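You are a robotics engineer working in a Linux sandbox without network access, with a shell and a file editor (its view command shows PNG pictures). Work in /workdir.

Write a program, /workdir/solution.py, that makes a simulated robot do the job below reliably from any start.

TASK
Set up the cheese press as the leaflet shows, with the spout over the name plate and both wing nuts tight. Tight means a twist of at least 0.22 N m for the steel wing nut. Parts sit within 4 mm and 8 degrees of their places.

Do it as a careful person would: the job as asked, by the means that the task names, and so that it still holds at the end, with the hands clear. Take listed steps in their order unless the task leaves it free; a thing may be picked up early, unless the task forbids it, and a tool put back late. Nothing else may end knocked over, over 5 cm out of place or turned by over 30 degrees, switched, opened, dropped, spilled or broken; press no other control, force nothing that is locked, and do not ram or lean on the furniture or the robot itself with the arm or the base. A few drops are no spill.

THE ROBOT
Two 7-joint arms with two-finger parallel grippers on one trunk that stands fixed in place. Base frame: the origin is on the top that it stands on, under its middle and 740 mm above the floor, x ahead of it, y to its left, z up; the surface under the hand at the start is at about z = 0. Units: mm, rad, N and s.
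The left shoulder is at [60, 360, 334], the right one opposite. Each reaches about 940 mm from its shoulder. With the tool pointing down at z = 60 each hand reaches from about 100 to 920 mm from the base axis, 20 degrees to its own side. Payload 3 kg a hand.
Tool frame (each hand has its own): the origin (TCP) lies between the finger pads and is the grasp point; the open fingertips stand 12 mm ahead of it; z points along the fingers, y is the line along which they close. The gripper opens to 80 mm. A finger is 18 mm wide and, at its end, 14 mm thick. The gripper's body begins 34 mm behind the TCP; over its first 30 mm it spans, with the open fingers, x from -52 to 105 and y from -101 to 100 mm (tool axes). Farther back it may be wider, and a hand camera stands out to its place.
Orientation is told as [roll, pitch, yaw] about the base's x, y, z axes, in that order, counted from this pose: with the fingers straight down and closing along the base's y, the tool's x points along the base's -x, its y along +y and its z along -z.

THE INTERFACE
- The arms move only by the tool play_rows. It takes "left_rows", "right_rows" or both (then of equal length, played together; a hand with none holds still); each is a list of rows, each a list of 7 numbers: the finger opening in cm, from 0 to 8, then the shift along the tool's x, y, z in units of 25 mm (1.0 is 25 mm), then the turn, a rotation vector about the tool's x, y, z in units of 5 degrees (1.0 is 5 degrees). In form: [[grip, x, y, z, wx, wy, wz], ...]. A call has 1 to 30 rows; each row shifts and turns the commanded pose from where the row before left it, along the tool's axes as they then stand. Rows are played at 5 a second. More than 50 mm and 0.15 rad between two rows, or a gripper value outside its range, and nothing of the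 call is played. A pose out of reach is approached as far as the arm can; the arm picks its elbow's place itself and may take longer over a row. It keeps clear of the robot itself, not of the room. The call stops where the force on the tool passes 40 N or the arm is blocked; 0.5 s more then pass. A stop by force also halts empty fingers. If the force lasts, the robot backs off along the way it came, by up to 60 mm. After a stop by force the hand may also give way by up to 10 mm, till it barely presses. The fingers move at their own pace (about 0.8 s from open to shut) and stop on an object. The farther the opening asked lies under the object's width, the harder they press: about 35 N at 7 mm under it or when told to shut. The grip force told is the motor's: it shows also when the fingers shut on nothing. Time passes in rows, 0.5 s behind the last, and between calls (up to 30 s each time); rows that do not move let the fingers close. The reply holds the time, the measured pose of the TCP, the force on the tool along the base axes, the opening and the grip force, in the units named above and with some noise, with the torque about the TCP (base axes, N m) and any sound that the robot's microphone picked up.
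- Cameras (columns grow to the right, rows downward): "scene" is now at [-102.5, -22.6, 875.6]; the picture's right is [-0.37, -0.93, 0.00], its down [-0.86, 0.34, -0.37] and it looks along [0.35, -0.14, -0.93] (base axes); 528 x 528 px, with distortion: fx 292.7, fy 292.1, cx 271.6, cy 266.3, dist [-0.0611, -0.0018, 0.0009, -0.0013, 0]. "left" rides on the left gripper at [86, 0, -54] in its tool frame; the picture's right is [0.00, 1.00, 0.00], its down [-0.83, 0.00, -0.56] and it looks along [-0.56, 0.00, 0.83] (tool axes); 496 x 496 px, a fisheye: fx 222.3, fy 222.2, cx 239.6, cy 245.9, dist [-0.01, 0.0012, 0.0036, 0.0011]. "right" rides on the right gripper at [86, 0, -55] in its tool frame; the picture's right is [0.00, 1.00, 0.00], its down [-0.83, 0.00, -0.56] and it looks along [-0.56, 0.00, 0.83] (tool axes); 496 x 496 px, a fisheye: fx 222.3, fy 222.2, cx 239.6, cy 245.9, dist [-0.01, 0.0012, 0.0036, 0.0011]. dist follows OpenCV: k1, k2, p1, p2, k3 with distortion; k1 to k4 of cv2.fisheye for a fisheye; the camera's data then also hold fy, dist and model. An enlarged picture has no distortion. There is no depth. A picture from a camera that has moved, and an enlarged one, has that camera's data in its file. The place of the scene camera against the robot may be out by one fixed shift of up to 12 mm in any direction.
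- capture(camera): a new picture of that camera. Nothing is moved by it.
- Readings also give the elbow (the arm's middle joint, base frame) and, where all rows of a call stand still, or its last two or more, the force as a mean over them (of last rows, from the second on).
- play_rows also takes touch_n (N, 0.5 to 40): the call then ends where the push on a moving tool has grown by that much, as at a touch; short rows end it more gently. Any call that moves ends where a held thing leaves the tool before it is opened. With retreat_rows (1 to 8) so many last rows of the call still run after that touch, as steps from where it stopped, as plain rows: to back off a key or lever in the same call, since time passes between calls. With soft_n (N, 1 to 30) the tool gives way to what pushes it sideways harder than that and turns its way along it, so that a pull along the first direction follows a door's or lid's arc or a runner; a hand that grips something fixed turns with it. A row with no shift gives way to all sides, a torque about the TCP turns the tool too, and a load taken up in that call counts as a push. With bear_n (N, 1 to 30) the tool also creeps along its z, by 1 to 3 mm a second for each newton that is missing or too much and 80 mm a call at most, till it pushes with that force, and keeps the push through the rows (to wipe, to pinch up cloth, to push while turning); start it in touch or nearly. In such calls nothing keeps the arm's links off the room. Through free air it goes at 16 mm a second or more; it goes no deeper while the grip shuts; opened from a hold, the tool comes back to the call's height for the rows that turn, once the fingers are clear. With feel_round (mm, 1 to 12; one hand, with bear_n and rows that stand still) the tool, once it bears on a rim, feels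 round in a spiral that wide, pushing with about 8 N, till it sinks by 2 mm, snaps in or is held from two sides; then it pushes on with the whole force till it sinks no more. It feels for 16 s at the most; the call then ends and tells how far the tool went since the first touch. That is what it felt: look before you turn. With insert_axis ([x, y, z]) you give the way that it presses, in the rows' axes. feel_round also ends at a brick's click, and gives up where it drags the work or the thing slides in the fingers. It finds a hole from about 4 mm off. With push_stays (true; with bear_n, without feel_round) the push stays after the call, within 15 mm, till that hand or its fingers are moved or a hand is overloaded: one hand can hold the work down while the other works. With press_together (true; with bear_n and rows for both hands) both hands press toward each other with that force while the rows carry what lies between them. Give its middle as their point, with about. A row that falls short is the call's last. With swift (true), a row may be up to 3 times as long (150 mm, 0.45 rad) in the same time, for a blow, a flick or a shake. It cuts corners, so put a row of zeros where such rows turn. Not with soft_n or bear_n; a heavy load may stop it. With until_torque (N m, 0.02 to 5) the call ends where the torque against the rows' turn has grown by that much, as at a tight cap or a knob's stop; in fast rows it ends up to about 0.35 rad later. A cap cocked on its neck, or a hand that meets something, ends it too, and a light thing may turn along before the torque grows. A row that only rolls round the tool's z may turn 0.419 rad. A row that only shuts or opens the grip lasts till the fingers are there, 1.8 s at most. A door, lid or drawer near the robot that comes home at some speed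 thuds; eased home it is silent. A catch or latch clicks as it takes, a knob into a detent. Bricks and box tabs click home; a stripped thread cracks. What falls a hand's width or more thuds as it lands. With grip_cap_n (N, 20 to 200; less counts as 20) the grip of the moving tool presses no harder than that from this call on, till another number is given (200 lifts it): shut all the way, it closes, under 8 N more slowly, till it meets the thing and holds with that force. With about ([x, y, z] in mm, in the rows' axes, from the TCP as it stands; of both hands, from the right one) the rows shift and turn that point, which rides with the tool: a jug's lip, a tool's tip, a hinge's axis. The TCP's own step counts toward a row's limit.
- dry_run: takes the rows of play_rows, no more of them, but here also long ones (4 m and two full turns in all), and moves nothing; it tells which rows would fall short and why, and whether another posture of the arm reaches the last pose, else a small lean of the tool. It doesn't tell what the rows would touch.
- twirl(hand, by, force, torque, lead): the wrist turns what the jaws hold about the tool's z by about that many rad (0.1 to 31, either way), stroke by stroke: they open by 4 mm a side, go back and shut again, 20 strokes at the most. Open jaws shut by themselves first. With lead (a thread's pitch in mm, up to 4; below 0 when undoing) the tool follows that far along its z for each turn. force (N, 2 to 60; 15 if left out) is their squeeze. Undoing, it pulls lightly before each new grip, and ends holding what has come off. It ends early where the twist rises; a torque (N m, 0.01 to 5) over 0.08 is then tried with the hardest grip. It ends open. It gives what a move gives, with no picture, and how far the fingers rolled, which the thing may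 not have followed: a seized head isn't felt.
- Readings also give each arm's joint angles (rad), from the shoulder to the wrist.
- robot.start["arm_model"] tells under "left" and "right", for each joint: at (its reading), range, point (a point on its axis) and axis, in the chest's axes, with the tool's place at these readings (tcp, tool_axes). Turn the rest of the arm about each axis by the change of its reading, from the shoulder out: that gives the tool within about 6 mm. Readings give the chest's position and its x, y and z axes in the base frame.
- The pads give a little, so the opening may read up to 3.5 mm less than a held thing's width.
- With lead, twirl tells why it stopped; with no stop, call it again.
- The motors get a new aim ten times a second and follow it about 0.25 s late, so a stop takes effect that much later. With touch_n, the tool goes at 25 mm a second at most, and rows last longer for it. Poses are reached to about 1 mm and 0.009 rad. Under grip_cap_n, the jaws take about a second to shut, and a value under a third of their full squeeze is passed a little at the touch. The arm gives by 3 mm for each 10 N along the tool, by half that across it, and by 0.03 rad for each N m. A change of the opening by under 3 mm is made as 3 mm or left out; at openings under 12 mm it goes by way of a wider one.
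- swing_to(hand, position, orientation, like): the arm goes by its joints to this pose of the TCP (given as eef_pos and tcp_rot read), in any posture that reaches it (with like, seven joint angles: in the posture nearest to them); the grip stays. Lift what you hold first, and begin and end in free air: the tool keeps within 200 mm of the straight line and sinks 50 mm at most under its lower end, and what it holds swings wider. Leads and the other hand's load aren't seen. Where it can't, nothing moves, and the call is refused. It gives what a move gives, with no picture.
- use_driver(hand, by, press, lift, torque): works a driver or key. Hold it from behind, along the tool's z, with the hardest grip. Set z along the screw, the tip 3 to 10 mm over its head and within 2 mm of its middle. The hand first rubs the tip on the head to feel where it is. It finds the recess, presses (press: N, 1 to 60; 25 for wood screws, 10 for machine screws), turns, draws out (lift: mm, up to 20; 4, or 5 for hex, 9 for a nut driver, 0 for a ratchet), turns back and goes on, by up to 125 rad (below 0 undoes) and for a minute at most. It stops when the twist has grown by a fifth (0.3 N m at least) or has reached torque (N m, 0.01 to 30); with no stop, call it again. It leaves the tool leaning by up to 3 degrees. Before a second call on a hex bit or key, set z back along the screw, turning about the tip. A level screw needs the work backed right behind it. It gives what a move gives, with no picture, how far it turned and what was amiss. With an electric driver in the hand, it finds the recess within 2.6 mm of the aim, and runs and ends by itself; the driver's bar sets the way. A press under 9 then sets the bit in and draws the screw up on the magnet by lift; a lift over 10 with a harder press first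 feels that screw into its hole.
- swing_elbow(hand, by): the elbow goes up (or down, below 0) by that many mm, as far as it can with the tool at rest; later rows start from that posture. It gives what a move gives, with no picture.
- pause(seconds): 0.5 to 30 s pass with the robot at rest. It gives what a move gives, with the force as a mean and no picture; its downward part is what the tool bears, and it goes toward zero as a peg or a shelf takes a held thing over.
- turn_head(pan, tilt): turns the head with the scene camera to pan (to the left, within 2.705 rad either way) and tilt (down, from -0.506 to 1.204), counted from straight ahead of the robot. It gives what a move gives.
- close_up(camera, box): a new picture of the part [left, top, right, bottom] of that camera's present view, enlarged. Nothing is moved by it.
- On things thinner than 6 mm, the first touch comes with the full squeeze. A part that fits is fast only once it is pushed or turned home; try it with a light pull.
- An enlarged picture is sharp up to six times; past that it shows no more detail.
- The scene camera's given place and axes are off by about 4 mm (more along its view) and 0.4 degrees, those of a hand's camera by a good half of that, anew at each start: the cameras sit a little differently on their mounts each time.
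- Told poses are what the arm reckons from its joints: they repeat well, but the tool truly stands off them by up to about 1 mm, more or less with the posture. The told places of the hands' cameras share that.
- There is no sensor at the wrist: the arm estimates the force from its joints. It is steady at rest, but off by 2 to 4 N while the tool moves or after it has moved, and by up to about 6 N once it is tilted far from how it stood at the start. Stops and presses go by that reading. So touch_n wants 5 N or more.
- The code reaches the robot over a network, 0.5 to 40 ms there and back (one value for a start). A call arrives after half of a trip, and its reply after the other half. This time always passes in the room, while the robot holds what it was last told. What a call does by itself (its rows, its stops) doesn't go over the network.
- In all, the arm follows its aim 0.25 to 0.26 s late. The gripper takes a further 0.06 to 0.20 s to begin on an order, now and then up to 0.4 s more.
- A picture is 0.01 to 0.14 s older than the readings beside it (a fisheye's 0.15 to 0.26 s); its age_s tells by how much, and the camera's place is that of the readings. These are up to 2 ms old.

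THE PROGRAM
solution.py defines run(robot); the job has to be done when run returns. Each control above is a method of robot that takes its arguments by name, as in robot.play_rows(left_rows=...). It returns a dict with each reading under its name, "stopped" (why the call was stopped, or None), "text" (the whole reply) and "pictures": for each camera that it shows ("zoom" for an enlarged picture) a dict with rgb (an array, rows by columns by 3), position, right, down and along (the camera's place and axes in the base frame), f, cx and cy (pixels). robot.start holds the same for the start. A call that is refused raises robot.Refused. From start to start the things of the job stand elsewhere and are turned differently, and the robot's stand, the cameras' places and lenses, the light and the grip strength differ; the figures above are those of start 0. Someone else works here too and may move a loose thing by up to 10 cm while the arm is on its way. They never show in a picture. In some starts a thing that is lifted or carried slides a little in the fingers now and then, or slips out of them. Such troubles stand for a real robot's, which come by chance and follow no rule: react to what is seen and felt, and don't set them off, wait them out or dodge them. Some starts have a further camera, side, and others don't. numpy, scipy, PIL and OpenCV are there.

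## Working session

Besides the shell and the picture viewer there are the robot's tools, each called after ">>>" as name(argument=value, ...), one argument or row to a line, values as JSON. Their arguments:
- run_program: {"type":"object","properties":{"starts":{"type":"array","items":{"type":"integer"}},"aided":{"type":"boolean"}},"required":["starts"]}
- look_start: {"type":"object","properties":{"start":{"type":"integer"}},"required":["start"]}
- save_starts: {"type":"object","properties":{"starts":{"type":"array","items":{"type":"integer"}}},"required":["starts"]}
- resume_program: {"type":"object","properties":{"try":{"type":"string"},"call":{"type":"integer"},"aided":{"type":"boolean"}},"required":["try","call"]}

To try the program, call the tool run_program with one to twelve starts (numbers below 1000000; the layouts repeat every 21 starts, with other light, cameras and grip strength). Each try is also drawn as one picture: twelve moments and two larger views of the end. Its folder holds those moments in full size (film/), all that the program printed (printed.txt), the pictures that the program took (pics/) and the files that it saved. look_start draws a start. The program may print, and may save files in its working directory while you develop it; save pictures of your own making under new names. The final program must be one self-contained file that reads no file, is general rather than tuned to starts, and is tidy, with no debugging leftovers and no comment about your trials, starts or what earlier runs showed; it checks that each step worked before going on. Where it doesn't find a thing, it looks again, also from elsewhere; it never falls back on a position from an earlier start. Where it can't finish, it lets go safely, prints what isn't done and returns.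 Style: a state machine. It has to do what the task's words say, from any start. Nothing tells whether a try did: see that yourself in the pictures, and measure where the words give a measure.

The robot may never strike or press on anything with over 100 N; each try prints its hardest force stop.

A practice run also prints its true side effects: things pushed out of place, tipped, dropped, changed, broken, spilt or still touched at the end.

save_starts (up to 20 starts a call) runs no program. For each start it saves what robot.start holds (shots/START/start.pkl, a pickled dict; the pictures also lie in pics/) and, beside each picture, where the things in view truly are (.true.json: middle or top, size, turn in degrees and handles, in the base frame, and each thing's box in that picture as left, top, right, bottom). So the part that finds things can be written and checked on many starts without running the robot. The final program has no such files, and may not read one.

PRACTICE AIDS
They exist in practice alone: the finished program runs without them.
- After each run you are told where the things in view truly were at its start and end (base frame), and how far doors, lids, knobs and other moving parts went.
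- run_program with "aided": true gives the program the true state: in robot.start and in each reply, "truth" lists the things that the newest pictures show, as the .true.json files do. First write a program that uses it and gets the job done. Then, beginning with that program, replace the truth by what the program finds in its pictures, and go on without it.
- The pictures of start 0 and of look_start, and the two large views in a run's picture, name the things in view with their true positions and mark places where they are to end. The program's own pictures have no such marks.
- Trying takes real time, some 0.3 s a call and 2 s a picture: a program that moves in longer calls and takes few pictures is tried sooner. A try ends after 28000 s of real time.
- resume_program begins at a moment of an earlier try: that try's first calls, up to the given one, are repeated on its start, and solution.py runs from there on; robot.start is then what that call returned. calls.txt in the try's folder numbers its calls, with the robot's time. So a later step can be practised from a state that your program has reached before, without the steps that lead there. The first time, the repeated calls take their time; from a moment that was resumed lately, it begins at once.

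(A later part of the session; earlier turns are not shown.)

```bash
cd /workdir && cat src/j_job.py
```

```text
# ---------------------------------------------------------------------------------------------
# The steps of the leaflet, and how to carry them out
# ---------------------------------------------------------------------------------------------
HOVER, CLEAR_OF_RODS = 90.0, 255.0
# Ways off the table: how far up, how far back along leaning fingers, and the cost.
LIFTS, OUT_OF_MOUTH = [(HOVER, 0, 0), (50, 0, 2), (60, 35, 3)], [(75, 120, 0)]
FINGER_TIPS = np.array([(x, y, 12.0) for x in (-9, 9) for y in (-22, 22)])
PROBES = np.array([(0, 0, 0), (1.4, 0, 0), (-1.4, 0, 0), (0, 1.4, 0), (0, -1.4, 0), (2.8, 0, 0), (-2.8, 0, 0)], float)
SLIDES = [(5, 0, 0), (-5, 0, 0), (0, 5, 0), (4, 5, 0), (-4, 5, 0), (0, 2, 0.15), (0, 2, -0.15)]
IN_HAND = np.array([4.0, 0.7, 4.0, 0.04, 0.1, 0.04])
ON_ROD = np.array([10.0, 10.0, 5.0, 0, 0, 0.3])
IN_HEIGHT = np.array([0, 0, 1.5, 0, 0, 0])
PRESS_AT, PRESS_Z, PRESS_GAP = 28.0, 17.0, 26.0
JUST_GRIPPED = np.array([2.0, 2.0, 0, 0, 0, 0.08])


@dataclass
class Step:
    """A part's seat in the base's frame, the turns that it may have there, and the guide that it goes into or over.

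    Heights are those of the part's foot: it is lined up at over, goes in gently down to through, and is let down
    to low; it sits right if it gets down to high, but no lower than its seat.
    """
    kind: Kind
    seat: Pose
    turns: list
    guide: Shape
    over: float
    through: float
    low: float
    high: float

    @property
    def on_rod(self):
        return self.over > ROD_TOP


ROD_XS = (-ROD_X, ROD_X)
ROD_ENDS = twice(ROD_END.at(flat(ROD_X, 0)))
STEPS = [Step(TRAY, flat(0, 0, 32), yaws(1), BASE.shape, 57, 40, 29.5, 35),
         Step(HOOP, flat(0, 0, 36), yaws(16), TRAY_SHAPE.at(flat(0, 0, 32)), 64, 44, 33.5, 38.5),
         Step(FOLLOWER, flat(0, 0, 84), yaws(12), HOOP_SHAPE.at(flat(0, 0, 36)), 120, 106, 82, 88),
         Step(PUSHER, flat(0, 0, 96), yaws(12), HOOP_SHAPE.at(flat(0, 0, 36)) + FOLLOWER_SHAPE.at(flat(0, 0, 84)),
              126, 112, 94, 100),
         Step(BEAM, flat(0, 0, 148), yaws(2), ROD_ENDS, 226, 213, 146.5, 152),
         *(Step(SPRING, flat(x, 0, 170), yaws(12), ROD_END.at(flat(x, 0)), 226, 213, 172.5, 190) for x in ROD_XS),
         *(Step(NUT, flat(x, 0, 209), yaws(12), ROD_END.at(flat(x, 0)), 226, 213, 204, 215.5) for x in ROD_XS)]


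@dataclass
class Plan:
    """A hand takes a thing, seen as lying at pose, by a grasp and brings it to the press or to a better place."""
    cost: float
    step: Step
    thing: Thing
    pose: Pose
    grasp: Pose
    pick: Reach
    put: Reach
    to_press: bool

    def over(self, height=None):
        """The tool's pose on its way to the thing, so high over the grasp; without a height, at the way's start."""
        way = self.pick.hand.chain.pose(self.pick.entry).p - (self.pose @ self.grasp).p
        return (self.thing.level_pose @ self.grasp).shifted(way if height is None else way * height / way[2])


def tip_height(tool):
    return tool.apply(FINGER_TIPS)[:, 2].min()


def level(tool, floor, slant=0.15):
    """Whether the jaws come from above, close level and stay over the floor."""
    return abs(tool.R[2, 1]) < slant and tool.R[2, 2] < -0.3 and tip_height(tool) > floor + 0.3


class Chooser:
    """Chooses the hand, the grasp and the postures with which a part is moved; no reach may cost over the limit."""

    def __init__(self, planner, room):
        self.planner, self.room = planner, room
        self.limit = np.inf

    def touches(self, step):
        """What the fingers may come close to at the step's seat."""
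        return ("board", *self.room.placed, *(("rods",) if step.on_rod else ()))

    def puts(self, hand, step, grasps, aims, to_press, idle):
        """Reaches that lay the part at the aims (pose and cost), with the grasp and the aim of each."""
        slant = 0.75 if step.kind is BEAM else 0.3
        pairs = [(grasp, aim.shifted(UP * max(0, 2.5 - tip_height(aim @ grasp.pose))), cost)
                 for grasp in grasps for aim, cost in aims if to_press or level(aim @ grasp.pose, -6, slant)]
        ways = [[aim @ grasp.pose, (aim @ grasp.pose).shifted(UP * (CLEAR_OF_RODS - aim.p[2] if to_press else HOVER))]
                for grasp, aim, _ in pairs]
        touches, costs = self.touches(step) if to_press else ("table",), [cost for *_, cost in pairs]
        reaches = self.planner.reaches(hand, ways, Load(step.kind.opening), touches, costs, idle)
        return [(reach, *pairs[reach.index][:2]) for reach in reaches]

    def picks(self, hand, step, thing, grasps, idle):
        """Reaches that take the thing, with the grasp and the thing's pose of each; from less high if need be."""
        floor = thing.shape.corners[:, 2].min()
        pairs = [(grasp, thing.level_pose @ spin) for grasp in grasps for spin in thing.kind.spins
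                 if grasp.suits(thing.level_pose @ spin) and level(thing.level_pose @ spin @ grasp.pose, floor)]
        touches = (thing, "table", *(self.touches(step) if thing.on_press else ()))
        tools = [pose @ grasp.pose for grasp, pose in pairs]
        lifts = [(CLEAR_OF_RODS - floor, 0, 0)] if thing.on_press else OUT_OF_MOUTH if thing.toppled_hoop else LIFTS
        for lift, back, cost in lifts:
            ways = [[tool, tool.shifted(at_height(-back * tool.R[:, 2], lift))] for tool in tools]
            reaches = self.planner.reaches(hand, ways, Load(thing.kind.opening), touches, [cost] * len(ways), idle)
            reaches = [reach for reach in reaches if reach.cost < self.limit]
            if reaches:
                break
        return [(reach, *pairs[reach.index]) for reach in reaches]

    def seat_aims(self, step):
        return [(self.room.base.pose @ step.seat @ spin, 0.0) for spin in step.turns]

    def table_aims(self, thing):
        """Poses on free spots of the table, upright or lying as the thing does now; a held one may also go back.

        A wing nut lies best on its wings; a beam that is on its side is let go so tilted that it tips over.
        """
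        rests, rot = [(ORIGIN, 0.0)], thing.pose.R
        if thing.lying and thing.kind is NUT:
            face = ORIGIN if rot[2, 1] > 0 else HALF_TURN
            rests += [(ON_WINGS.pose @ face, 2.0), (NUT_ON_SIDE.pose @ face, 4.0)]
        elif thing.lying and thing.kind is BEAM:
            rests = [(resting(BEAM_SHAPE, turn((1, 0, 0), np.pi / 2 + tilt), 0).pose.shifted(UP * 30), 0.0)
                     for tilt in (-0.75, 0.75)]
        elif thing.lying and not thing.toppled_hoop:
            rests.append((resting(thing.kind.shape, rot, 0).pose, 2.0))
        spots, back = self.room.free_spots(thing, 3), []
        if thing not in self.room.loose and not thing.on_press:
            spots, back = [*spots, (thing.middle[:2], 6.0)], [(thing.pose, 20.0)]
        return back + [(flat(*spot) @ spin @ rest, cost + more) for spot, cost in spots
                       for spin in yaws(8) for rest, more in rests]

    def plans(self, step, thing, grasps, to_press, idle):
        plans, aims = [], self.seat_aims(step) if to_press else self.table_aims(thing)
        for hand in self.planner.hands:
            picks = self.picks(hand, step, thing, grasps, idle)
            usable = list(dict.fromkeys(grasp for _, grasp, _ in picks))[:None if to_press else 6]
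            puts = self.puts(hand, step, usable, aims, to_press, idle)
            for grasp in usable:
                own = [put for put, taken, _ in puts if taken is grasp][:40]
                for pick, _, pose in [entry for entry in picks if entry[1] is grasp][:12] if own else ():
                    put = min(own, key=lambda reach: reach.cost_from(pick.entry))
                    cost = grasp.cost + pick.cost_from(hand.q) + put.cost_from(pick.entry)
                    plans.append(Plan(cost, step, thing, pose, grasp.pose, pick, put, to_press))
        return plans

    def passable(self, plan):
        """Whether the other arm gets out of the way, and this one has a way to the thing and one with it."""
        planner, hand, idle = self.planner, plan.pick.hand, plan.pick.idle
        mate = planner.other(hand)
        start = next((q for q in (hand.q, PARK) if planner.route(mate, mate.q, idle, mate.load, q)), None)
        if start is None or not planner.route(hand, start, plan.pick.entry, Load(80.0), idle):
            return False
        own = planner.solids.pop(plan.thing)
        way = planner.route(hand, plan.pick.entry, plan.put.entry, plan.thing.kind.load(plan.grasp.inverse()), idle)
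        planner.solids[plan.thing] = own
        return way is not None

    def best(self, step, things, to_press, idle, whim):
        """The best plan that is passable. Awkward grasps are only weighed if the easy ones give nothing good."""
        plans, least = [], -1.0
        for most in (0.1, 1.3, 2.5, np.inf):
            grasps = [grasp for grasp in step.kind.grasps
                      if least < grasp.cost <= most and (grasp.seats or not to_press)]
            plans += [plan for thing in things if grasps for plan in self.plans(step, thing, grasps, to_press, idle)]
            if min((plan.cost for plan in plans), default=np.inf) < most + 4:
                break
            least = most
        plans.sort(key=lambda plan: plan.cost + whim * self.planner.random.random())
        return next((plan for plan in plans[:8] if self.passable(plan)), None)

    def choose(self, step, whim):
        """A plan straight to the seat; failing that, to a better place on the table, or one that clears a neighbour."""
        things = [thing for thing in self.room.loose if thing.kind is step.kind]
        things = [thing for thing in things if thing.on_press] or things
        moves = [(step, [thing for thing in things if not thing.toppled_hoop], True), (step, things, False)]
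        for other in self.room.loose:
            apart = min(np.linalg.norm(other.middle - thing.middle) - thing.kind.size for thing in things)
            if other not in things and apart < other.kind.size + 60:
                moves.append((next(own for own in STEPS if own.kind is other.kind), [other], False))
        for self.planner.leeway, self.limit in ((0.0, 11.0), (6.0, 11.0), (14.0, 11.0), (14.0, np.inf)):
            for move in moves:
                for idle in IDLE:
                    if plan := self.best(*move, idle, whim):
                        return plan
        self.room.doubted += [(thing.kind, thing.middle) for thing in things]
        raise Trouble(f"no arm can move the {step.kind.name}")


# ---------------------------------------------------------------------------------------------
# Turning a wing nut: the half shut jaws push its wings round like a fork
# ---------------------------------------------------------------------------------------------
FORK_Z, FORK_ENTRY, FORK_GAP, FORK_OPEN = 223.0, 275.0, 20.0, 54.0
FORK_LEAD, FORK_PLAY = 0.35, 0.38
STROKE = np.pi + FORK_PLAY
FAST, SLOW = 0.4, 0.07
NUT_SEAT, NUT_PITCH = 202.0, 1.25
SNUG, TIGHT = 0.45, 0.55


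class Fork:
    """A hand over a rod. Its roll counts clockwise from the yaw at which its strokes begin."""

    def __init__(self, hand, nut, yaw):
        self.hand, self.nut, self.yaw = hand, nut, yaw

    @staticmethod
    def way(centre, yaw):
        return [*(Pose(at_height(centre, FORK_Z), tool_down(yaw - roll)) for roll in np.linspace(STROKE + 0.1, 0, 4)),
                Pose(at_height(centre, FORK_ENTRY), tool_down(yaw))]

    @property
    def roll(self):
        return (self.yaw - heading(-self.hand.aim.R[:, 0]) + 1) % (2 * np.pi) - 1

    def roll_to(self, roll, pace, **options):
        """Tells whether the twist stopped the hand."""
        stop = self.hand.roll(roll - self.roll, pace, **options)
        if stop and "torque" not in stop and "left the tool" not in stop:
            raise Hindered(self.hand, stop)
        return stop is not None and "torque" in stop

    def centre_up(self, z):
        self.hand.settle(Pose(at_height(self.nut.pose.p, z), tool_down(self.yaw - self.roll)), 0.8)

    def stroke(self, pace, torque):
        """Turns the nut by up to half a turn; gives the angle, and whether the wings held the jaws back."""
        start = (self.yaw - self.nut.pose.yaw + FORK_LEAD + 0.1) % np.pi - 0.1
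        self.roll_to(max(start, 0), FAST)
        self.centre_up(FORK_Z)
        self.hand.jaws(FORK_GAP)
        held = self.roll_to(STROKE, pace, until_torque=torque) and self.hand.squeeze > 4
        angle = self.roll - start - FORK_PLAY
        self.hand.jaws(FORK_OPEN)
        self.nut.pose = self.nut.pose @ flat(0, 0, -max(angle, 0) * NUT_PITCH / (2 * np.pi), -max(angle, 0))
        return angle, held

    def run_down(self, z):
        for _ in range(20):
            if self.nut.pose.p[2] < z + NUT_PITCH / 4 or self.stroke(FAST, 2 * SNUG)[1]:
                return

    def tighten(self):
        """Slow strokes till the nut stops the hand twice at one place, the second time under a harder twist."""
        self.run_down(NUT_SEAT + 2.3)
        snug = False
        for _ in range(20):
            angle, held = self.stroke(SLOW, TIGHT if snug else SNUG)
            if snug and held and abs(angle) < 0.15:
                return
            snug = held
        raise Trouble("the wing nut does not get tight")


# ---------------------------------------------------------------------------------------------
# The job
# ---------------------------------------------------------------------------------------------
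class State(Enum):
    START = auto()
    SURVEY = auto()
    READ_PLATE = auto()
    FIND_BORE = auto()
    CHOOSE = auto()
    APPROACH = auto()
    LEVEL = auto()
    GRASP = auto()
    CARRY = auto()
    SEAT = auto()
    LAY_DOWN = auto()
    CHECK = auto()
    RUN_DOWN = auto()
    TIGHTEN = auto()
    FINISH = auto()
    RECOVER = auto()
    GIVE_UP = auto()
    DONE = auto()


MOST_SETBACKS, MOST_STATES = 9, 400
STATION_TURNS = (0.0, 0.55, -0.45)
BORE_SEEN = 0.77


class Job:
    def __init__(self, robot):
        self.link = Link(robot)
        self.hands = [Hand(self.link, side) for side in ("left", "right")]
        self.eyes = {hand: Eye(hand) for hand in self.hands}
        self.room, self.planner = Room(), Planner(self.hands)
        self.chooser = Chooser(self.planner, self.room)
        self.ready = self.plate_known = self.run_in = False
        self.plan = self.aim = self.grip = self.grip_seen = None
        self.pusher_axis = UP
        self.to_tighten = [-1, -2, -1]
        self.setbacks = 0

    def run(self):
        state = State.START
        for count in range(MOST_STATES + 1):
            if count == MOST_STATES or self.setbacks > MOST_SETBACKS:
                state = State.GIVE_UP
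            self.planner.solids = self.room.solids()
            try:
                state = getattr(self, state.name.lower())()
            except Trouble as trouble:
                print(f"{state.name.lower()}: {trouble}")
                if isinstance(trouble, Hindered) and not trouble.by_slip:
< truncated lines 314-531 >
...remove(thing)
        hand.load = thing.kind.load(self.grip, hand.gap)
        hand.move(hand.aim.shifted(plan.over().p - plan.over(0).p), 15)
        return State.CARRY

    def swivelled(self, pose, by):
        """The held thing's pose if it has turned between the jaws, so that its outer parts moved by so much."""
        pivot = flat(*self.hand.pose.p)
        return pivot @ flat(0, 0, 0, by / self.plan.thing.kind.size) @ pivot.inverse() @ pose

    def gripping(self):
        least, most = self.plan.thing.kind.width
        return self.hand.opening == 0 and least < self.hand.gap < most

    def twisted(self):
        """Whether the jaws have shut further since they took the thing."""
        return self.hand.load.gap - self.hand.gap > 4

    def fit_in_hand(self, views, grip):
        return refine(self.plan.thing.kind.shape, self.hand.pose @ grip, views, IN_HAND, 2.5, self.hand.pose.R)

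    def check_grip(self, wide):
        """Makes sure that the thing is still in the hand, and follows it if it has slid in the fingers."""
        kind, seen = self.plan.thing.kind, self.grip_seen
        if not self.gripping():
            raise Trouble(f"the {kind.name} has slipped out")
        if self.twisted() and self.plan.to_press:
            raise Trouble(f"the {kind.name} has turned in the jaws")
        views = self.eye.views(wide, self.held, 8)
        slid = [Pose(np.array([x, 0, z]), turn((0, 1, 0), angle)) @ seen for x, z, angle in SLIDES]
        if kind is BEAM:
            slid += [Pose(seen.R[:, 0] * x, turn((0, 1, 0), angle)) @ seen
                     for x in (-12, -6, 0, 6, 12) for angle in (-0.09, 0, 0.09)]
        if kind is NUT:
            slid += [seen @ Pose(UP * WING_GRIP, turn((1, 0, 0), angle)) @ flat(0, 0, -WING_GRIP)
                     for angle in (-0.5, -0.3, 0.3, 0.5)]
        if kind is TRAY:
            tool = self.hand.pose
            slid += [seen @ flat(0, 0, 0, angle) for angle in (-0.12, 0.12)]
            slid += [tool.inverse() @ self.swivelled(tool @ seen, by) for by in (-6, -3, 3, 6)]
        same = self.fit_in_hand(views, seen)
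        best = max((self.fit_in_hand(views, grip) for grip in slid), key=lambda fit: fit.match)
        best = best if best.match > same.match + 0.05 else same
        now = self.hand.pose.inverse() @ best.pose
        if best.match > SEEN and np.abs(now.apply(kind.shape.corners) - seen.apply(kind.shape.corners)).max() > 0.8:
            self.grip, self.grip_seen = now @ seen.inverse() @ self.grip, now

    # -- Bringing it to its place --------------------------------------------------------------
    def carry(self):
        """Takes the part over its seat; if that cannot be done as it is held, over a free spot of the table."""
        plan, chooser = self.plan, self.chooser
        self.check_grip(self.eye.wide())
        self.aim = None
        for to_press, drop in [(True, 0)] * plan.to_press + [(False, 0), (False, 3), (False, 8)]:
            aims = chooser.seat_aims(plan.step) if to_press else chooser.table_aims(plan.thing)
            aims = [(aim.shifted(UP * drop), cost) for aim, cost in aims]
            puts = chooser.puts(self.hand, plan.step, [Grasp(self.grip.inverse(), 0.0)], aims, to_press, plan.pick.idle)
            with suppress(Refusal):
                plan.put = self.planner.enter([put for put, _, _ in puts], plan.put.entry)
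                self.aim = next(aim for put, _, aim in puts if put is plan.put)
                self.setbacks += to_press != plan.to_press
                plan.to_press = to_press
                return State.SEAT if to_press else State.LAY_DOWN
        raise Trouble(f"there is no way to put the {plan.thing.kind.name} down")

    def tool_for(self, pose, z):
        """The tool's pose that holds the thing over the pose, with its foot at the height."""
        return Pose(at_height(pose.p, z), pose.R) @ self.grip.inverse()

    def lookouts(self, step, aim):
        """Two places beside the seat that show the guide from two sides, past the held part."""
        tool, guide = self.tool_for(aim, step.over + 8), step.guide.at(self.room.base.pose)
        cover = gripper_shape(self.hand.gap) + step.kind.shape.at(self.grip)
        shifts = np.vstack([circle(radius, 0, 8) for radius in (18, 30, 45)]) @ yawed(heading(tool.R[:, 1])).T
        eyes = tool.apply(CAMERA) + shifts
        shown = [guide.outline(eye, cover.at(tool.shifted(shift)))[3].sum() / (guide.outline(eye, NOTHING)[3].sum() + 1)
                 for eye, shift in zip(eyes, shifts)]
        worth, rays = shown - np.linalg.norm(shifts, axis=1) / 300, unit(eyes - guide.corners.mean(0))
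        places, touches = [], self.chooser.touches(step)
        for _ in range(2):
            best = next((k for k in np.argsort(-worth)
                         if self.planner.allows(self.hand, tool.shifted(shifts[k]), touches)), None)
            if best is None:
                return [tool]
            places.insert(0, tool.shifted(shifts[best]))
            worth += np.minimum(np.linalg.norm(rays - rays[best], axis=1), 0.45)
        return places

    def guide_views(self, place, guide):
        self.hand.move(place, 20)
        wide = self.eye.wide()
        self.check_grip(wide)
        return wide.behind(self.held), [view.behind(self.held) for view in self.eye.views(wide, guide, 10)]

    def sight_rod(self, step, press, aim):
        """The base's pose as the rod ends show it. Their thread is blurred out; from the side it shows thinner."""
        guide = step.guide.at(press)
        self.hand.rise(self.tool_for(aim, step.over + 8).p[2])
        views = [view.smeared(guide.corners, UP * NUT_PITCH)
                 for place in self.lookouts(step, aim) for view in self.guide_views(place, guide)[1]]
        steepness = abs(unit(views[0].camera.p - guide.corners.mean(0))[2])
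        shape = step.guide.thinned(np.interp(steepness, (0.15, 0.6), (0.27, 0.0)))
        freedom = (ON_TABLE if step.kind is BEAM else ROUND_ON_TABLE) + IN_HEIGHT
        fit = locate(shape, [press], views, 10, freedom, pull=PULL)
        if fit.match < SEEN - 0.03 * self.setbacks:
            raise Trouble("the rod is not where it was seen")
        return (flat(*fit.pose.p[:2], 0, fit.pose.yaw),) * 2

    def sight_guide(self, step, press, aim):
        """The base's pose as the step's guide shows it, and as the base itself does."""
        wide, views = self.guide_views(self.tool_for(aim, step.over), step.guide.at(press))
        fit = locate(step.guide, [press], views, 5, ON_TABLE if step.kind is TRAY else ROUND_ON_TABLE)
        by_guide = fit.pose if fit.match > SEEN else press
        fit = locate(BASE.shape, [by_guide], [wide], 5, ON_TABLE, self.room.cover(self.room.base))
        return by_guide, fit.pose if fit.match > SURE and fit.pose.apart(by_guide)[0] < 4 else by_guide

    def seat(self):
        """Lines the part up with its guide by sight, and feels it down; tries beside that if it does not go in."""
        step, hand, room = self.step, self.hand, self.room
        wide, place = self.eye.wide(), room.base.pose.inverse() @ self.aim
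        self.check_grip(wide)
        if not step.on_rod and not room.fit_press([wide], 10, self.held):
            raise Trouble("the press is not where it was seen")
        press = room.base.pose
        for probe in PROBES:
            hand.move(self.tool_for(press @ place, self.foot))
            press, base = (self.sight_rod if step.on_rod else self.sight_guide)(step, press, press @ place)
            self.aim = (press @ place).shifted(yawed(heading(hand.aim.R[:, 1]) + np.pi / 2) @ probe)
            hand.move(self.tool_for(self.aim, self.foot))
            hand.settle(self.tool_for(self.aim, step.over), 0.3)
            if self.let_in(step, (base @ place).p):
                self.let_go()
                return State.CHECK
            hand.rise(self.tool_for(self.aim, step.over).p[2], 10)
        raise Trouble(f"the {step.kind.name} does not go in")

    def lower(self, z, pace, force=6.0):
        """Feels the part down till its foot is at the height; tells whether it got there."""
        if z < self.foot:
            self.hand.feel_down(self.hand.aim.shifted(UP * (z - self.foot)), pace, force)
        return self.hand.pose.apply(self.grip.p)[2] < z + 2

    def let_in(self, step, centre):
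        """Lowers the part into its guide. Once it is in, the guide's play is used to bring it nearer to the centre."""
        if self.lower(step.through, 2.0):
            shift = at_height(centre - self.aim.p, 0)
            if not step.on_rod and np.linalg.norm(shift) > 0.5:
                shift *= min(1, 2 / np.linalg.norm(shift))
                self.aim = self.aim.shifted(shift)
                self.hand.move(self.hand.aim.shifted(shift))
            if self.lower(step.low + 6, 5.0, 14.0 if step.on_rod else 6.0):
                self.lower(step.low, 2.0)
        return step.seat.p[2] - 3.5 < self.hand.pose.apply(self.grip.p)[2] < step.high

    def let_go(self):
        thing = self.plan.thing
        thing.pose, self.grip = self.aim, None
        self.hand.jaws(thing.kind.opening)
        self.hand.move(self.hand.aim.shifted(UP * 40), 15)

    def lay_down(self):
        thing = self.plan.thing
        self.check_grip(self.eye.wide())
        self.hand.settle(self.tool_for(self.aim, self.aim.p[2] + 20))
        self.lower(self.aim.p[2] - 1, 2.5)
        self.let_go()
        thing.pose, thing.on_press = thing.pose.shifted(-UP * thing.shape.corners[:, 2].min()), False
        self.room.loose.append(thing)
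        self.hand.move(self.hand.aim.shifted(UP * (HOVER - 40)))
        return State.SURVEY if self.setbacks else State.CHOOSE

    def check(self):
        """Looks whether the part sits at its place; if not, it is taken again."""
        thing, room = self.plan.thing, self.room
        views = self.eye.views(self.eye.wide(), thing.shape, 8)
        self.hand.rise(self.hand.chain.pose(self.plan.put.entry).p[2])
        thing.on_press = True
        if not room.refit(thing, views, 6):
            raise Trouble(f"the {thing.kind.name} is not seen at its place")
        distance, angle = min(thing.pose.apart(seat) for seat in (self.aim, room.base.pose @ self.step.seat))
        if distance > 3.3 or (thing.kind is TRAY and angle > np.radians(5)):
            room.loose.append(thing)
            self.setbacks += 1
            return State.CHOOSE
        room.placed.append(thing)
        self.setbacks = 0
        return self.next_task()

    # -- The wing nuts -------------------------------------------------------------------------
    def fork_over(self, nut):
        """Brings a hand over the nut, and finds the nut's place, height and turn from two sides."""
        angles = np.arange(12) * np.pi / 6
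        ways = [Fork.way(nut.pose.p, yaw) for yaw in angles]
        reach = self.planner.enter([reach for idle in IDLE for hand in self.hands for reach in self.planner.reaches(
            hand, ways, Load(FORK_OPEN), ("rods", *self.room.placed), [5.0 * (idle is not PARK)] * len(ways), idle)])
        fork, eye, views = Fork(reach.hand, nut, angles[reach.index]), self.eyes[reach.hand], []
        fork.hand.jaws(FORK_OPEN)
        fork.centre_up(FORK_ENTRY - 20)
        for roll in (0.0, 2.6):
            fork.roll_to(roll, FAST)
            views += eye.views(eye.wide(), nut.shape, 10)
        best = Fit(nut.pose, 0.0, 0.0)
        for z in (nut.pose.p[2], *np.arange(NUT_SEAT - 3, ROD_TOP - 5, 3)):
            guesses = [flat(*nut.pose.p[:2], z, yaw) for yaw in np.arange(0, np.pi, 0.2)]
            best = max(best, locate(NUT_SHAPE, guesses, views, 6, ON_ROD), key=lambda fit: fit.match)
            if best.match > SURE:
                break
        if best.match < SEEN:
            raise Trouble("the wing nut is not seen on its rod")
        nut.pose = best.pose
        return fork

    def work(self, fork, strokes):
        fork.centre_up(FORK_ENTRY - 20)
        fork.hand.feel_down(fork.hand.at_height(FORK_Z))
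        if fork.hand.pose.p[2] > FORK_Z + 2:
            raise Trouble("the fingers do not get round the wing nut")
        strokes()
        fork.hand.rise(FORK_ENTRY)

    def run_down(self):
        """The beam rocks on the pusher, so one nut has to be down on its spring before the other is tightened."""
        fork = self.fork_over(self.room.placed[-2])
        if fork.nut.pose.p[2] > NUT_SEAT + 2.2:
            self.work(fork, lambda: fork.run_down(NUT_SEAT + 0.8))
            self.setbacks += 1
        else:
            fork.hand.rise(FORK_ENTRY)
            self.run_in, self.setbacks = True, 0
        return self.next_task()

    def tighten(self):
        fork = self.fork_over(self.room.placed[self.to_tighten[0]])
        self.work(fork, fork.tighten)
        self.to_tighten.pop(0)
        self.setbacks = 0
        return self.next_task()

    def finish(self):
        self.park_both()
        print("The cheese press is set up, and both wing nuts are tight.")
        return State.DONE

    # -- Setbacks ------------------------------------------------------------------------------
    def back_off(self):
        """Takes the hands straight up out of the work, with empty jaws opened first."""
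        for hand in self.hands:
            hand.aim = hand.pose
            if not (self.grip and hand is self.hand) and (hand.opening == 0 or hand.opening == FORK_GAP):
                hand.jaws(FORK_OPEN if hand.opening else self.plan.thing.kind.opening)
            if hand.pose.p[2] < 400:
                with suppress(Hindered):
                    hand.rise(hand.pose.p[2] + self.planner.headroom(hand), 15)

    def recover(self):
        if not self.ready:
            return State.START
        self.link.call("pause", seconds=2.0)
        if self.grip and self.aim and self.plan.to_press:
            off = self.hand.pose.apply(self.grip.p) - at_height(self.aim.p, self.step.over)
            if np.linalg.norm(off[:2]) < 8 and (not self.gripping() or (self.twisted() and off[2] < 2)):
                self.let_go()
                return State.CHECK
        if self.grip and not self.gripping():
            self.grip = None
        self.back_off()
        if self.grip is None:
            return State.SURVEY
        self.plan.to_press &= self.setbacks % 2 == 1 and not self.twisted()
        return State.CARRY

    def give_up(self):
        try:
            self.back_off()
            if self.grip:
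                self.plan.to_press = False
                self.carry()
                self.lay_down()
            self.park_both()
        except Trouble as trouble:
            print(f"give up: {trouble}")
        left = [f"the {step.kind.name} is not in place" for step in STEPS[len(self.room.placed):]]
        print("Not done:", "; ".join(left + ["the wing nuts are not known to be tight"] * bool(self.to_tighten)))
        return State.DONE


def run(robot):
    Job(robot).run()
```

```bash
cd /workdir && cat src/i_room.py && cat dev/ed.py && cat mk.sh
```

```text
# ---------------------------------------------------------------------------------------------
# The hand cameras
# ---------------------------------------------------------------------------------------------
CAMERA = np.array([86.0, 0.0, -54.0])
# The borders of one finger's black pad in the tool frame, with the jaws wide open.
PAD_LINES = np.array([[(7.5, 50.1, -3.95), (8.0, 49.75, 8.1)], [(5.8, 48.95, -4.9), (-8.7, 48.95, -4.9)],
                      [(7.45, 43, 10.6), (7.45, 48, 10.6)], [(-9.95, 42, -4.85), (-9.95, 48, -4.85)]])
PADS = marks(*(line(a * (1, side, 1), b * (1, side, 1), NONE, NONE, 0.6) for a, b in PAD_LINES for side in (1, -1)))


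class Eye:
    """A hand's camera, with the shift that corrects its told place."""

    def __init__(self, hand):
        self.hand, self.shift = hand, NONE

    def view(self, picture):
        return View.of(picture, self.hand.pose.R @ self.shift, gripper_shape(self.hand.gap).at(self.hand.pose))

    def wide(self):
        self.hand.link.call("pause", seconds=0.5)
        return self.view(self.hand.link.call("capture", camera=self.hand.side)["pictures"][self.hand.side])

    def zoom(self, wide, points):
        pixels, last = wide.project(points)[0], len(wide.tone) - 1
        half = np.clip(np.ptp(pixels, axis=0).max() / 2, 25, last / 2)
        middle = np.clip((pixels.min(0) + pixels.max(0)) / 2, half, last - half)
        region = [int(value) for value in (*(middle - half), *(middle + half))]
        return self.view(self.hand.link.call("close_up", camera=self.hand.side, box=region)["pictures"]["zoom"])

    def views(self, wide, shape, margin):
        """An enlarged view of the shape if it shows small; else the wide one, and enlarged ones of its small pieces."""
        def small(hulls, size):
            grown = [np.vstack([hull + shift for shift in circle(margin, 0, 4)]) for hull in hulls]
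            shown = [(points, *wide.project(points)) for points in grown]
            return [self.zoom(wide, points) for points, pixels, inside in shown
                    if inside.all() and np.ptp(pixels, axis=0).max() < size]

        return small([shape.corners], 200) or [wide, *small(shape.hulls, 80)]

    def plan_view(self):
        wide = self.wide()
        x, y = wide.camera.p[:2].round()
        outward = 1 if self.hand.side == "left" else -1
        tiles = [self.zoom(wide, circle(325, 0, 8, x + dx, y + outward * dy)[1::2])
                 for dx in (-170, 230) for dy in (-480, -90, 300)]
        return plan_view([wide, *tiles], (-100, 900), (y - 660, y + 660))

    def calibrate(self):
        """Finds the camera's true place from where it sees the open fingers."""
        self.hand.jaws(80)
        self.shift = NONE
        view = self.zoom(self.wide(), self.hand.pose.apply([(0, -58, 0), (0, 58, 0)]))
        view.cover, tool = NOTHING, self.hand.pose
        guesses = [tool @ flat(0.83 * up - 0.56 * far, y, 0.56 * up + 0.83 * far)
                   for far in (-10, -5, 0, 5, 10) for y in (-6, -3, 0, 3, 6) for up in (-6, -3, 0, 3, 6)]
        fit = max((refine(PADS, guess, [view], np.array([4, 4, 4, 0, 0, 0.0]), 2.0, tool.R) for guess in guesses),
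                  key=lambda fit: fit.match)
        if fit.match < 0.7:
            raise Trouble(f"the {self.hand.side} camera does not show the fingers")
        self.shift = -tool.inverse().apply(fit.pose.p)


# ---------------------------------------------------------------------------------------------
# What is known of the room
# ---------------------------------------------------------------------------------------------
BACK_WALL = prism(1275, 0, 0, 2000, 0, (500, 2000))
WALL_SHELF = prism(1160, 0, 520, 2000, 0, (500, 2000))
UNSURVEYED = prism(400, 0, 0, 270, 0, (250, 2000))


class Room:
    def __init__(self):
        self.table = None
        self.leaflet = None
        self.base = None
        self.clutter = []
        self.loose = []
        self.placed = []
        self.doubted = []

    @property
    def press(self):
        return [self.base, *self.placed]

    @property
    def things(self):
        return [thing for thing in (self.leaflet, *self.press, *self.loose) if thing]

    def cover(self, *left_out):
        return together(thing.shape for thing in self.things if thing not in left_out)

    def solids(self):
        """The solids that the arms keep clear of, by the thing that they belong to."""
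        solids = {thing: thing.solids for thing in (*self.loose, *self.placed)}
        rest = UNSURVEYED if self.table is None else prism(0, self.table + WALL_GAP + 1000, 0, 2000, 0, (2000, 1000))
        solids["room"] = [BACK_WALL, WALL_SHELF, rest, *self.clutter]
        if self.base:
            solids["board"], solids["rods"] = self.base.solids[:1], self.base.solids[1:]
            solids["pegs"] = [prism(*peg[:2], 0, PEG_TOP, 4) for peg in self.base.pose.apply(PEGS)]
        if self.leaflet:
            pose = self.leaflet.pose
            solids["leaflet"] = [prism(*pose.p[:2], 0, 268, 4, (214, 96.5), pose.yaw, 0.58)]
        return solids

    def move_press(self, change):
        for thing in self.press:
            thing.pose = change @ thing.pose

    def fit_press(self, views, reach, cover=NOTHING):
        """Fits the base with all that is on it; it counts as moved only if it is seen well."""
        pose = self.base.pose
        whole = together(thing.shape for thing in self.press).at(pose.inverse())
        fit = locate(whole, [pose], views, reach, ON_TABLE, cover + self.cover(*self.press), PULL)
        if fit.match > SEEN and fit.count > 40:
            self.move_press(fit.pose @ pose.inverse())
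            return True
        return False

    def greyness(self, view, side):
        """By how much the middle of a long side of the base is less yellow than its ends; nan if it is hidden."""
        def yellowness(xs):
            points = self.base.pose.apply([(x, side * (BOARD_HALF[1] + 2), z) for x in xs for z in (11, 16, 21)])
            pixels, shown = view.project(points)
            shown &= ~(view.cover + self.cover(self.base)).hides(view.camera.p, points)
            return np.median(sample(view.tone, pixels[None, shown])[0, :, 2]) if shown.mean() > 0.3 else np.nan

        return yellowness([*range(-112, -66, 4), *range(68, 113, 4)]) - yellowness(range(-44, 45, 4))

    def refit(self, thing, views, reach):
        """Fits a thing to close views near where it was seen, in its other rests too; tells whether it is there."""
        kind, cover = thing.kind, self.cover(thing, *([self.base] if thing.on_press else []))
        spot = flat(*thing.middle[:2])

        def fit_near(guesses):
            freedom = ROUND_ON_TABLE if kind.is_round and abs(guesses[0].R[2, 2]) > 0.99 else ON_TABLE
            rough = locate(kind.shape, guesses if freedom[5] else guesses[:1], views, reach, freedom, cover)
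            return refine(kind.shape, rough.pose, views, freedom, 2, cover=cover)

        own = spot.inverse() @ thing.pose
        fit = fit_near([spot @ flat(0, 0, 0, yaw * reach / kind.size) @ own for yaw in (0, -0.6, 0.6)])
        rests = [own] if thing.on_press else [rest.pose for rest in kind.rests]
        for rest in rests if fit.match < SURE else ():
            other = fit_near([spot @ spin @ rest for spin in yaws(int(kind.size))])
            fit = other if other.match > fit.match + 0.05 else fit
        doubts = sum(k is kind and np.linalg.norm(p - thing.middle) < 15 for k, p in self.doubted)
        if fit.match < kind.least_match * 0.9 ** doubts:
            return False
        thing.pose = min((fit.pose @ spin for spin in kind.spins), key=lambda pose: pose.apart(thing.pose)[1])
        if kind is TRAY:
            spout = locate(SPOUT, [fit.pose @ spin for spin in yaws(90)], views, 2, ROUND_ON_TABLE / 10,
                           cover + PAN.at(fit.pose))
            if spout.match > SURE and spout.count > 22:
                thing.pose = flat(*fit.pose.p, heading(SPOUT.at(spout.pose).corners.mean(0) - fit.pose.p) + np.pi / 2)
        return True

    def survey(self, views, wanted):
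        """Finds the base, the wanted kinds and what else stands on the table."""
        charts = [Chart(view) for view in views]
        if self.table is None:
            self.table = charts[0].left_edge()
        self.loose, self.clutter, known = [], [], []

        def look_for(kind, count=1):
            found = pick_out(kind, count, charts, self.table, known, self.doubted) if count else []
            known.extend(found)
            return found

        self.leaflet = next(iter(look_for(LEAFLET)), self.leaflet)
        if self.base is None:
            self.base = next(iter(look_for(BASE)), None)
        elif not self.fit_press(views, 8):
            for base in pick_out(BASE, 1, charts, self.table, known):
                turned = wrap(base.pose.yaw - self.base.pose.yaw, np.pi)
                self.move_press(flat(*base.pose.p, self.base.pose.yaw + turned) @ self.base.pose.inverse())
        if self.base:
            known.extend(thing for thing in self.press if thing not in known)
            for chart in charts:
                chart.account_for(together(thing.shape for thing in self.press), 6)
        for kinds, width in (((TRAY, HOOP, BEAM, FOLLOWER), 62), ((SPRING, NUT, PUSHER), 18)):
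            for kind in kinds:
                self.loose += look_for(kind, wanted.count(kind))
            self.clutter += [solid for chart in charts for solid in chart.clutter(self.table, width)]

    def free_spots(self, thing, count):
        """Well spread places on the table with room for the thing, each with its cost."""
        spots = np.array([(x, y, 10.0) for x in range(170, 621, 30) for y in range(-660, 661, 30)])
        solids = [solid for owner, own in self.solids().items() if owner is not thing for solid in own]
        free = prism_distance(spots, solids + ROBOT_SOLIDS) - thing.kind.size
        cost = (np.linalg.norm(spots[:, :2] - (400, 0.4 * self.base.pose.p[1]), axis=1) / 130
                + np.maximum(0, 70 - free) / 25)
        cost[(free < 15) | ~on_table(spots, self.table, thing.kind.size + 60)] = np.inf
        found = []
        while len(found) < count and np.isfinite(cost.min()):
            best = cost.argmin()
            found.append((spots[best, :2], cost[best]))
            cost[np.linalg.norm(spots - spots[best], axis=1) < 110] = np.inf
        return found


def sub(f,a,b,n=1):
    p='/workdir/src/'+f if '/' not in f else '/workdir/'+f; s=open(p).read()
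    assert s.count(a)>=1,(f,a[:70]); assert n!=1 or s.count(a)==1,(f,'many',a[:70])
    open(p,'w').write(s.replace(a,b))
def between(f,a,b,new):
    p='/workdir/src/'+f if '/' not in f else '/workdir/'+f; s=open(p).read()
    assert s.count(a)==1,(f,a,s.count(a)); i=s.index(a); j=s.index(b,i+1)
    open(p,'w').write(s[:i]+new+s[j:])
#!/bin/sh
# usage: sh mk.sh [dev files...]
cd /workdir
python3 - "$@" <<'PY'
import glob,sys
parts=[open(f).read().rstrip('\n') for f in sorted(glob.glob('src/*.py'))]+[open('dev/'+f).read() for f in sys.argv[1:]]
open('solution.py','w').write('\n\n\n'.join(parts)+'\n')
PY
```

```bash
cd /workdir && sed -n 308,535p src/j_job.py
```

```text
            try:
                state = getattr(self, state.name.lower())()
            except Trouble as trouble:
                print(f"{state.name.lower()}: {trouble}")
                if isinstance(trouble, Hindered) and not trouble.by_slip:
                    self.planner.shunned.append((trouble.hand, trouble.hand.pose))
                self.setbacks += 1
                state = State.RECOVER
            if state is State.DONE:
                return

    @property
    def step(self):
        return STEPS[len(self.room.placed)]

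    @property
    def hand(self):
        return self.plan.pick.hand

    @property
    def eye(self):
        return self.eyes[self.hand]

    @property
    def held(self):
        """The shape of the thing in the hand."""
        return self.plan.thing.kind.shape.at(self.hand.pose @ self.grip)

    @property
    def foot(self):
        """The commanded height of the held thing's foot."""
        return self.hand.aim.apply(self.grip.p)[2]

    def next_task(self):
        if not self.plate_known:
            return State.READ_PLATE
        if len(self.room.placed) < len(STEPS):
            return State.CHOOSE if self.in_sight() else State.SURVEY
        if not self.run_in:
            return State.RUN_DOWN
        return State.TIGHTEN if self.to_tighten else State.FINISH

    def in_sight(self):
        return len(self.room.placed) == len(STEPS) or any(thing.kind is self.step.kind for thing in self.room.loose)

    def park_both(self):
        for hand in sorted(self.hands, key=lambda hand: -abs(hand.pose.p[1])):
            self.planner.send_off(hand)

    # -- Looking round -------------------------------------------------------------------------
    def start(self):
        """Lifts both hands out of the cameras' way, and calibrates the cameras."""
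        for hand in self.hands:
            hand.rise(330)
            if hand.aim.p[0] > 520:
                hand.move(hand.aim.shifted(np.array([500 - hand.aim.p[0], 0, 0])))
        self.park_both()
        for eye in self.eyes.values():
            eye.calibrate()
        self.ready, self.setbacks = True, 0
        return State.SURVEY

    def survey(self):
        """Looks over the table from above, from other places too if what is needed next does not show."""
        wanted = [step.kind for step in STEPS[len(self.room.placed):]]
        self.park_both()
        for station in np.roll(STATION_TURNS, -(self.setbacks // 3)):
            self.room.survey([self.view_from_above(hand, station) for hand in self.hands], wanted)
            self.planner.solids = self.room.solids()
            if self.room.base and self.in_sight():
                return self.next_task()
        raise Trouble(f"the {self.step.kind.name if self.room.base else 'base'} is not to be seen")

    def view_from_above(self, hand, station):
        """A plan view with the parked arm's shoulder turned by the station's angle, or as far as there is room."""
        postures = PARK + np.outer((1, 0.7, 0.4), station * np.eye(7)[0] * hand.chain.mirror[1])
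        self.planner.travel(hand, next(iter(postures[self.planner.clearance(hand, postures, hand.load) > 40]), PARK))
        view = self.eyes[hand].plan_view()
        self.planner.park(hand)
        return view

    @contextmanager
    def standing_at(self, stands, costs):
        """Gives the eye of an empty hand at the best of the stands, which are places with the way to look."""
        ways = [[stand @ Pose(UP * z, tool_down(0)) for z in (0, 60)] for stand in stands]
        reach = self.planner.enter([reach for hand in self.hands
                                    for reach in self.planner.reaches(hand, ways, Load(80.0), costs=costs)])
        reach.hand.jaws(80)
        reach.hand.move(ways[reach.index][0])
        yield self.eyes[reach.hand]
        reach.hand.move(ways[reach.index][1])

    def read_plate(self):
        """Looks at a long side of the base: the name plate is grey, where the wood beside it is yellow."""
        base, sides = self.room.base, ((1, -1), (1,), (-1,))[self.setbacks % 3]
        stands = [(x, side * y, heading((-x, side * (BOARD_HALF[1] - y))), off)
                  for side in sides for x in (0, -70, 70) for y in (160, 200) for off in (0, -0.6, 0.6, -1.2, 1.2)]
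        with self.standing_at([base.pose @ flat(x, y, 190, yaw + off) for x, y, yaw, off in stands],
                              [abs(off) + abs(x) / 90 for x, _, _, off in stands]) as eye:
            view = eye.wide()
        if not self.room.fit_press([view], 12):
            raise Trouble("the base is not where it was seen")
        side = np.sign(base.pose.inverse().apply(view.camera.p)[1])
        greyness = self.room.greyness(view, side)
        if not (greyness > 0.2 or abs(greyness) < 0.08):
            raise Trouble("the name plate is not to be seen")
        if (side > 0) == (greyness > 0.2):
            base.pose = base.pose @ HALF_TURN
        self.plate_known, self.setbacks = True, 0
        return self.next_task()

    def find_bore(self):
        """Looks at one end of the lying pusher, to tell which end has the bore."""
        pusher = self.unread_pusher()
        stands = [(yaw + off, z, abs(off) + z / 100) for yaw in heading(pusher.pose.R[:, 2]) + np.array([0, np.pi])
                  for off in (0, -0.45, 0.45) for z in (90, 150, 210)]
        with self.standing_at([flat(*pusher.middle[:2], z, yaw) @ flat(-0.6 * z, 0) for yaw, z, _ in stands],
                              [cost for *_, cost in stands]) as eye:
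            views = eye.views(eye.wide(), pusher.shape, 14)
        self.confirm(pusher, views, 14)
        if pusher.lying:
            ends = [pusher.pose, pusher.pose @ end_for_end(PUSHER_TOP)]
            near, far = sorted(ends, key=lambda end: np.linalg.norm(end.p - views[0].camera.p))
            bore = refine(PUSHER_BORE, near, views, ROUND_ON_TABLE / 20, 2)
            pusher.pose = near if bore.match > BORE_SEEN else far
            self.pusher_axis = pusher.pose.R[:, 2]
        self.setbacks += 1
        return State.CHOOSE

    def unread_pusher(self):
        """The pusher, if its turn has come and it lies so that its ends have not been told apart."""
        return next((thing for thing in self.room.loose if thing.kind is self.step.kind is PUSHER and thing.lying
                     and thing.pose.R[:, 2] @ self.pusher_axis < 0.8), None)

    # -- Taking a part -------------------------------------------------------------------------
    def choose(self):
        if self.unread_pusher():
            return State.FIND_BORE
        self.plan, self.aim = self.chooser.choose(self.step, 1.5 * self.setbacks), None
        thing = self.plan.thing
        thing.pose = self.plan.pose @ flat(0, 0, 0, thing.roll)
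        return State.APPROACH

    def confirm(self, thing, views, reach):
        """Fits the thing anew; if it is not there, that place counts for less in later surveys."""
        if not self.room.refit(thing, views, reach):
            self.room.doubted.append((thing.kind, thing.middle))
            raise Trouble(f"the {thing.kind.name} is not where it was seen")

    def look_at(self, thing, reach):
        self.confirm(thing, self.eye.views(self.eye.wide(), thing.shape, reach), reach)

    def approach(self):
        """Goes over the thing, and looks at it from there and from just above it."""
        plan, hand, thing = self.plan, self.hand, self.plan.thing
        self.planner.enter([plan.pick])
        hand.jaws(thing.kind.opening)
        self.look_at(thing, 14)
        distance, angle = thing.level_pose.apart(plan.pose)
        if self.askew():
            return State.LEVEL
        if distance > 12 or angle > 0.3:
            return State.CHOOSE
        above = thing.shape.corners[:, 2].max() + 10 - tip_height(plan.over(0))
        hand.move(plan.over())
        hand.feel_down(plan.over(above), 5, 8)
        self.look_at(thing, 6)
        if self.askew() or thing.level_pose.apart(plan.pose)[1] > 0.4:
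            hand.rise(hand.chain.pose(plan.pick.entry).p[2])
            return State.LEVEL if self.askew() else State.CHOOSE
        return State.GRASP

    def askew(self):
        """Whether the thing is a nut that has rolled onto one wing, so that its wings would sit askew in the jaws."""
        return abs(self.plan.thing.roll) > 0.2 and abs(self.plan.grasp.R[0, 1]) > 0.9 and self.setbacks < 4

    def level(self):
        """The fingertips press both wings of a rolled nut down onto the table, where it then stays."""
        nut = self.plan.thing
        self.setbacks += 1

        def presser(yaw):
            return Pose(at_height(nut.pose.apply(UP * PRESS_AT), PRESS_Z), tool_down(heading(nut.pose.R[:, 2]) + yaw))

        ways = [[presser(yaw), presser(yaw).shifted(UP * 50)] for yaw in (0, np.pi)]
        reach = self.planner.enter([reach for hand in self.hands
                                    for reach in self.planner.reaches(hand, ways, Load(PRESS_GAP), (nut, "table"))])
        self.plan.pick, hand = reach, reach.hand
        hand.jaws(NUT.opening)
        self.look_at(nut, 8)
        tool = presser(np.pi * reach.index)
        hand.jaws(PRESS_GAP)
        hand.settle(tool.shifted(UP * 27))
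        hand.feel_down(tool.shifted(UP * 15))
        hand.feel_down(tool, 1.0)
        hand.rise(PRESS_Z + 4, 1.5)
        hand.rise(PRESS_Z + 50)
        hand.jaws(NUT.opening)
        nut.pose = flat(*nut.middle[:2], 0, heading(nut.pose.R[:, 2]) + np.pi / 2) @ ON_WINGS.pose
        self.look_at(nut, 8)
        return State.CHOOSE

    def grasp(self):
        plan, hand, thing = self.plan, self.hand, self.plan.thing
        tool = plan.over(0)
        hand.settle(plan.over(hand.aim.p[2] - tool.p[2]))
        hand.feel_down(plan.over(3))
        hand.feel_down(tool, 1.0)
        if hand.pose.p[2] > tool.p[2] + 3:
            raise Trouble(f"the fingers do not get round the {thing.kind.name}")
        hand.jaws(0)
        if not self.gripping():
            raise Trouble(f"the jaws missed the {thing.kind.name}")
        views = self.eye.views(self.eye.wide(), thing.shape, 5)
        most = 20 if thing.kind is NUT and not plan.to_press else 6
        fits = [refine(thing.kind.shape, self.swivelled(thing.pose, by), views, JUST_GRIPPED, 2.5)
                for by in range(-most, most + 1, 2)]
        thing.pose = max(fits, key=lambda fit: fit.match - 0.1 * fit.pose.apart(thing.pose)[1]).pose
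        in_hand = self.fit_in_hand(views, hand.pose.inverse() @ thing.pose)
        if in_hand.match < thing.kind.least_match - 0.1 - 0.08 * self.setbacks:
            raise Trouble(f"the {thing.kind.name} does not lie in the jaws as it should")
        self.grip, self.grip_seen = hand.pose.inverse() @ thing.pose, hand.pose.inverse() @ in_hand.pose
        self.room.loose.remove(thing)
        hand.load = thing.kind.load(self.grip, hand.gap)
        hand.move(hand.aim.shifted(plan.over().p - plan.over(0).p), 15)
        return State.CARRY

    def swivelled(self, pose, by):
```

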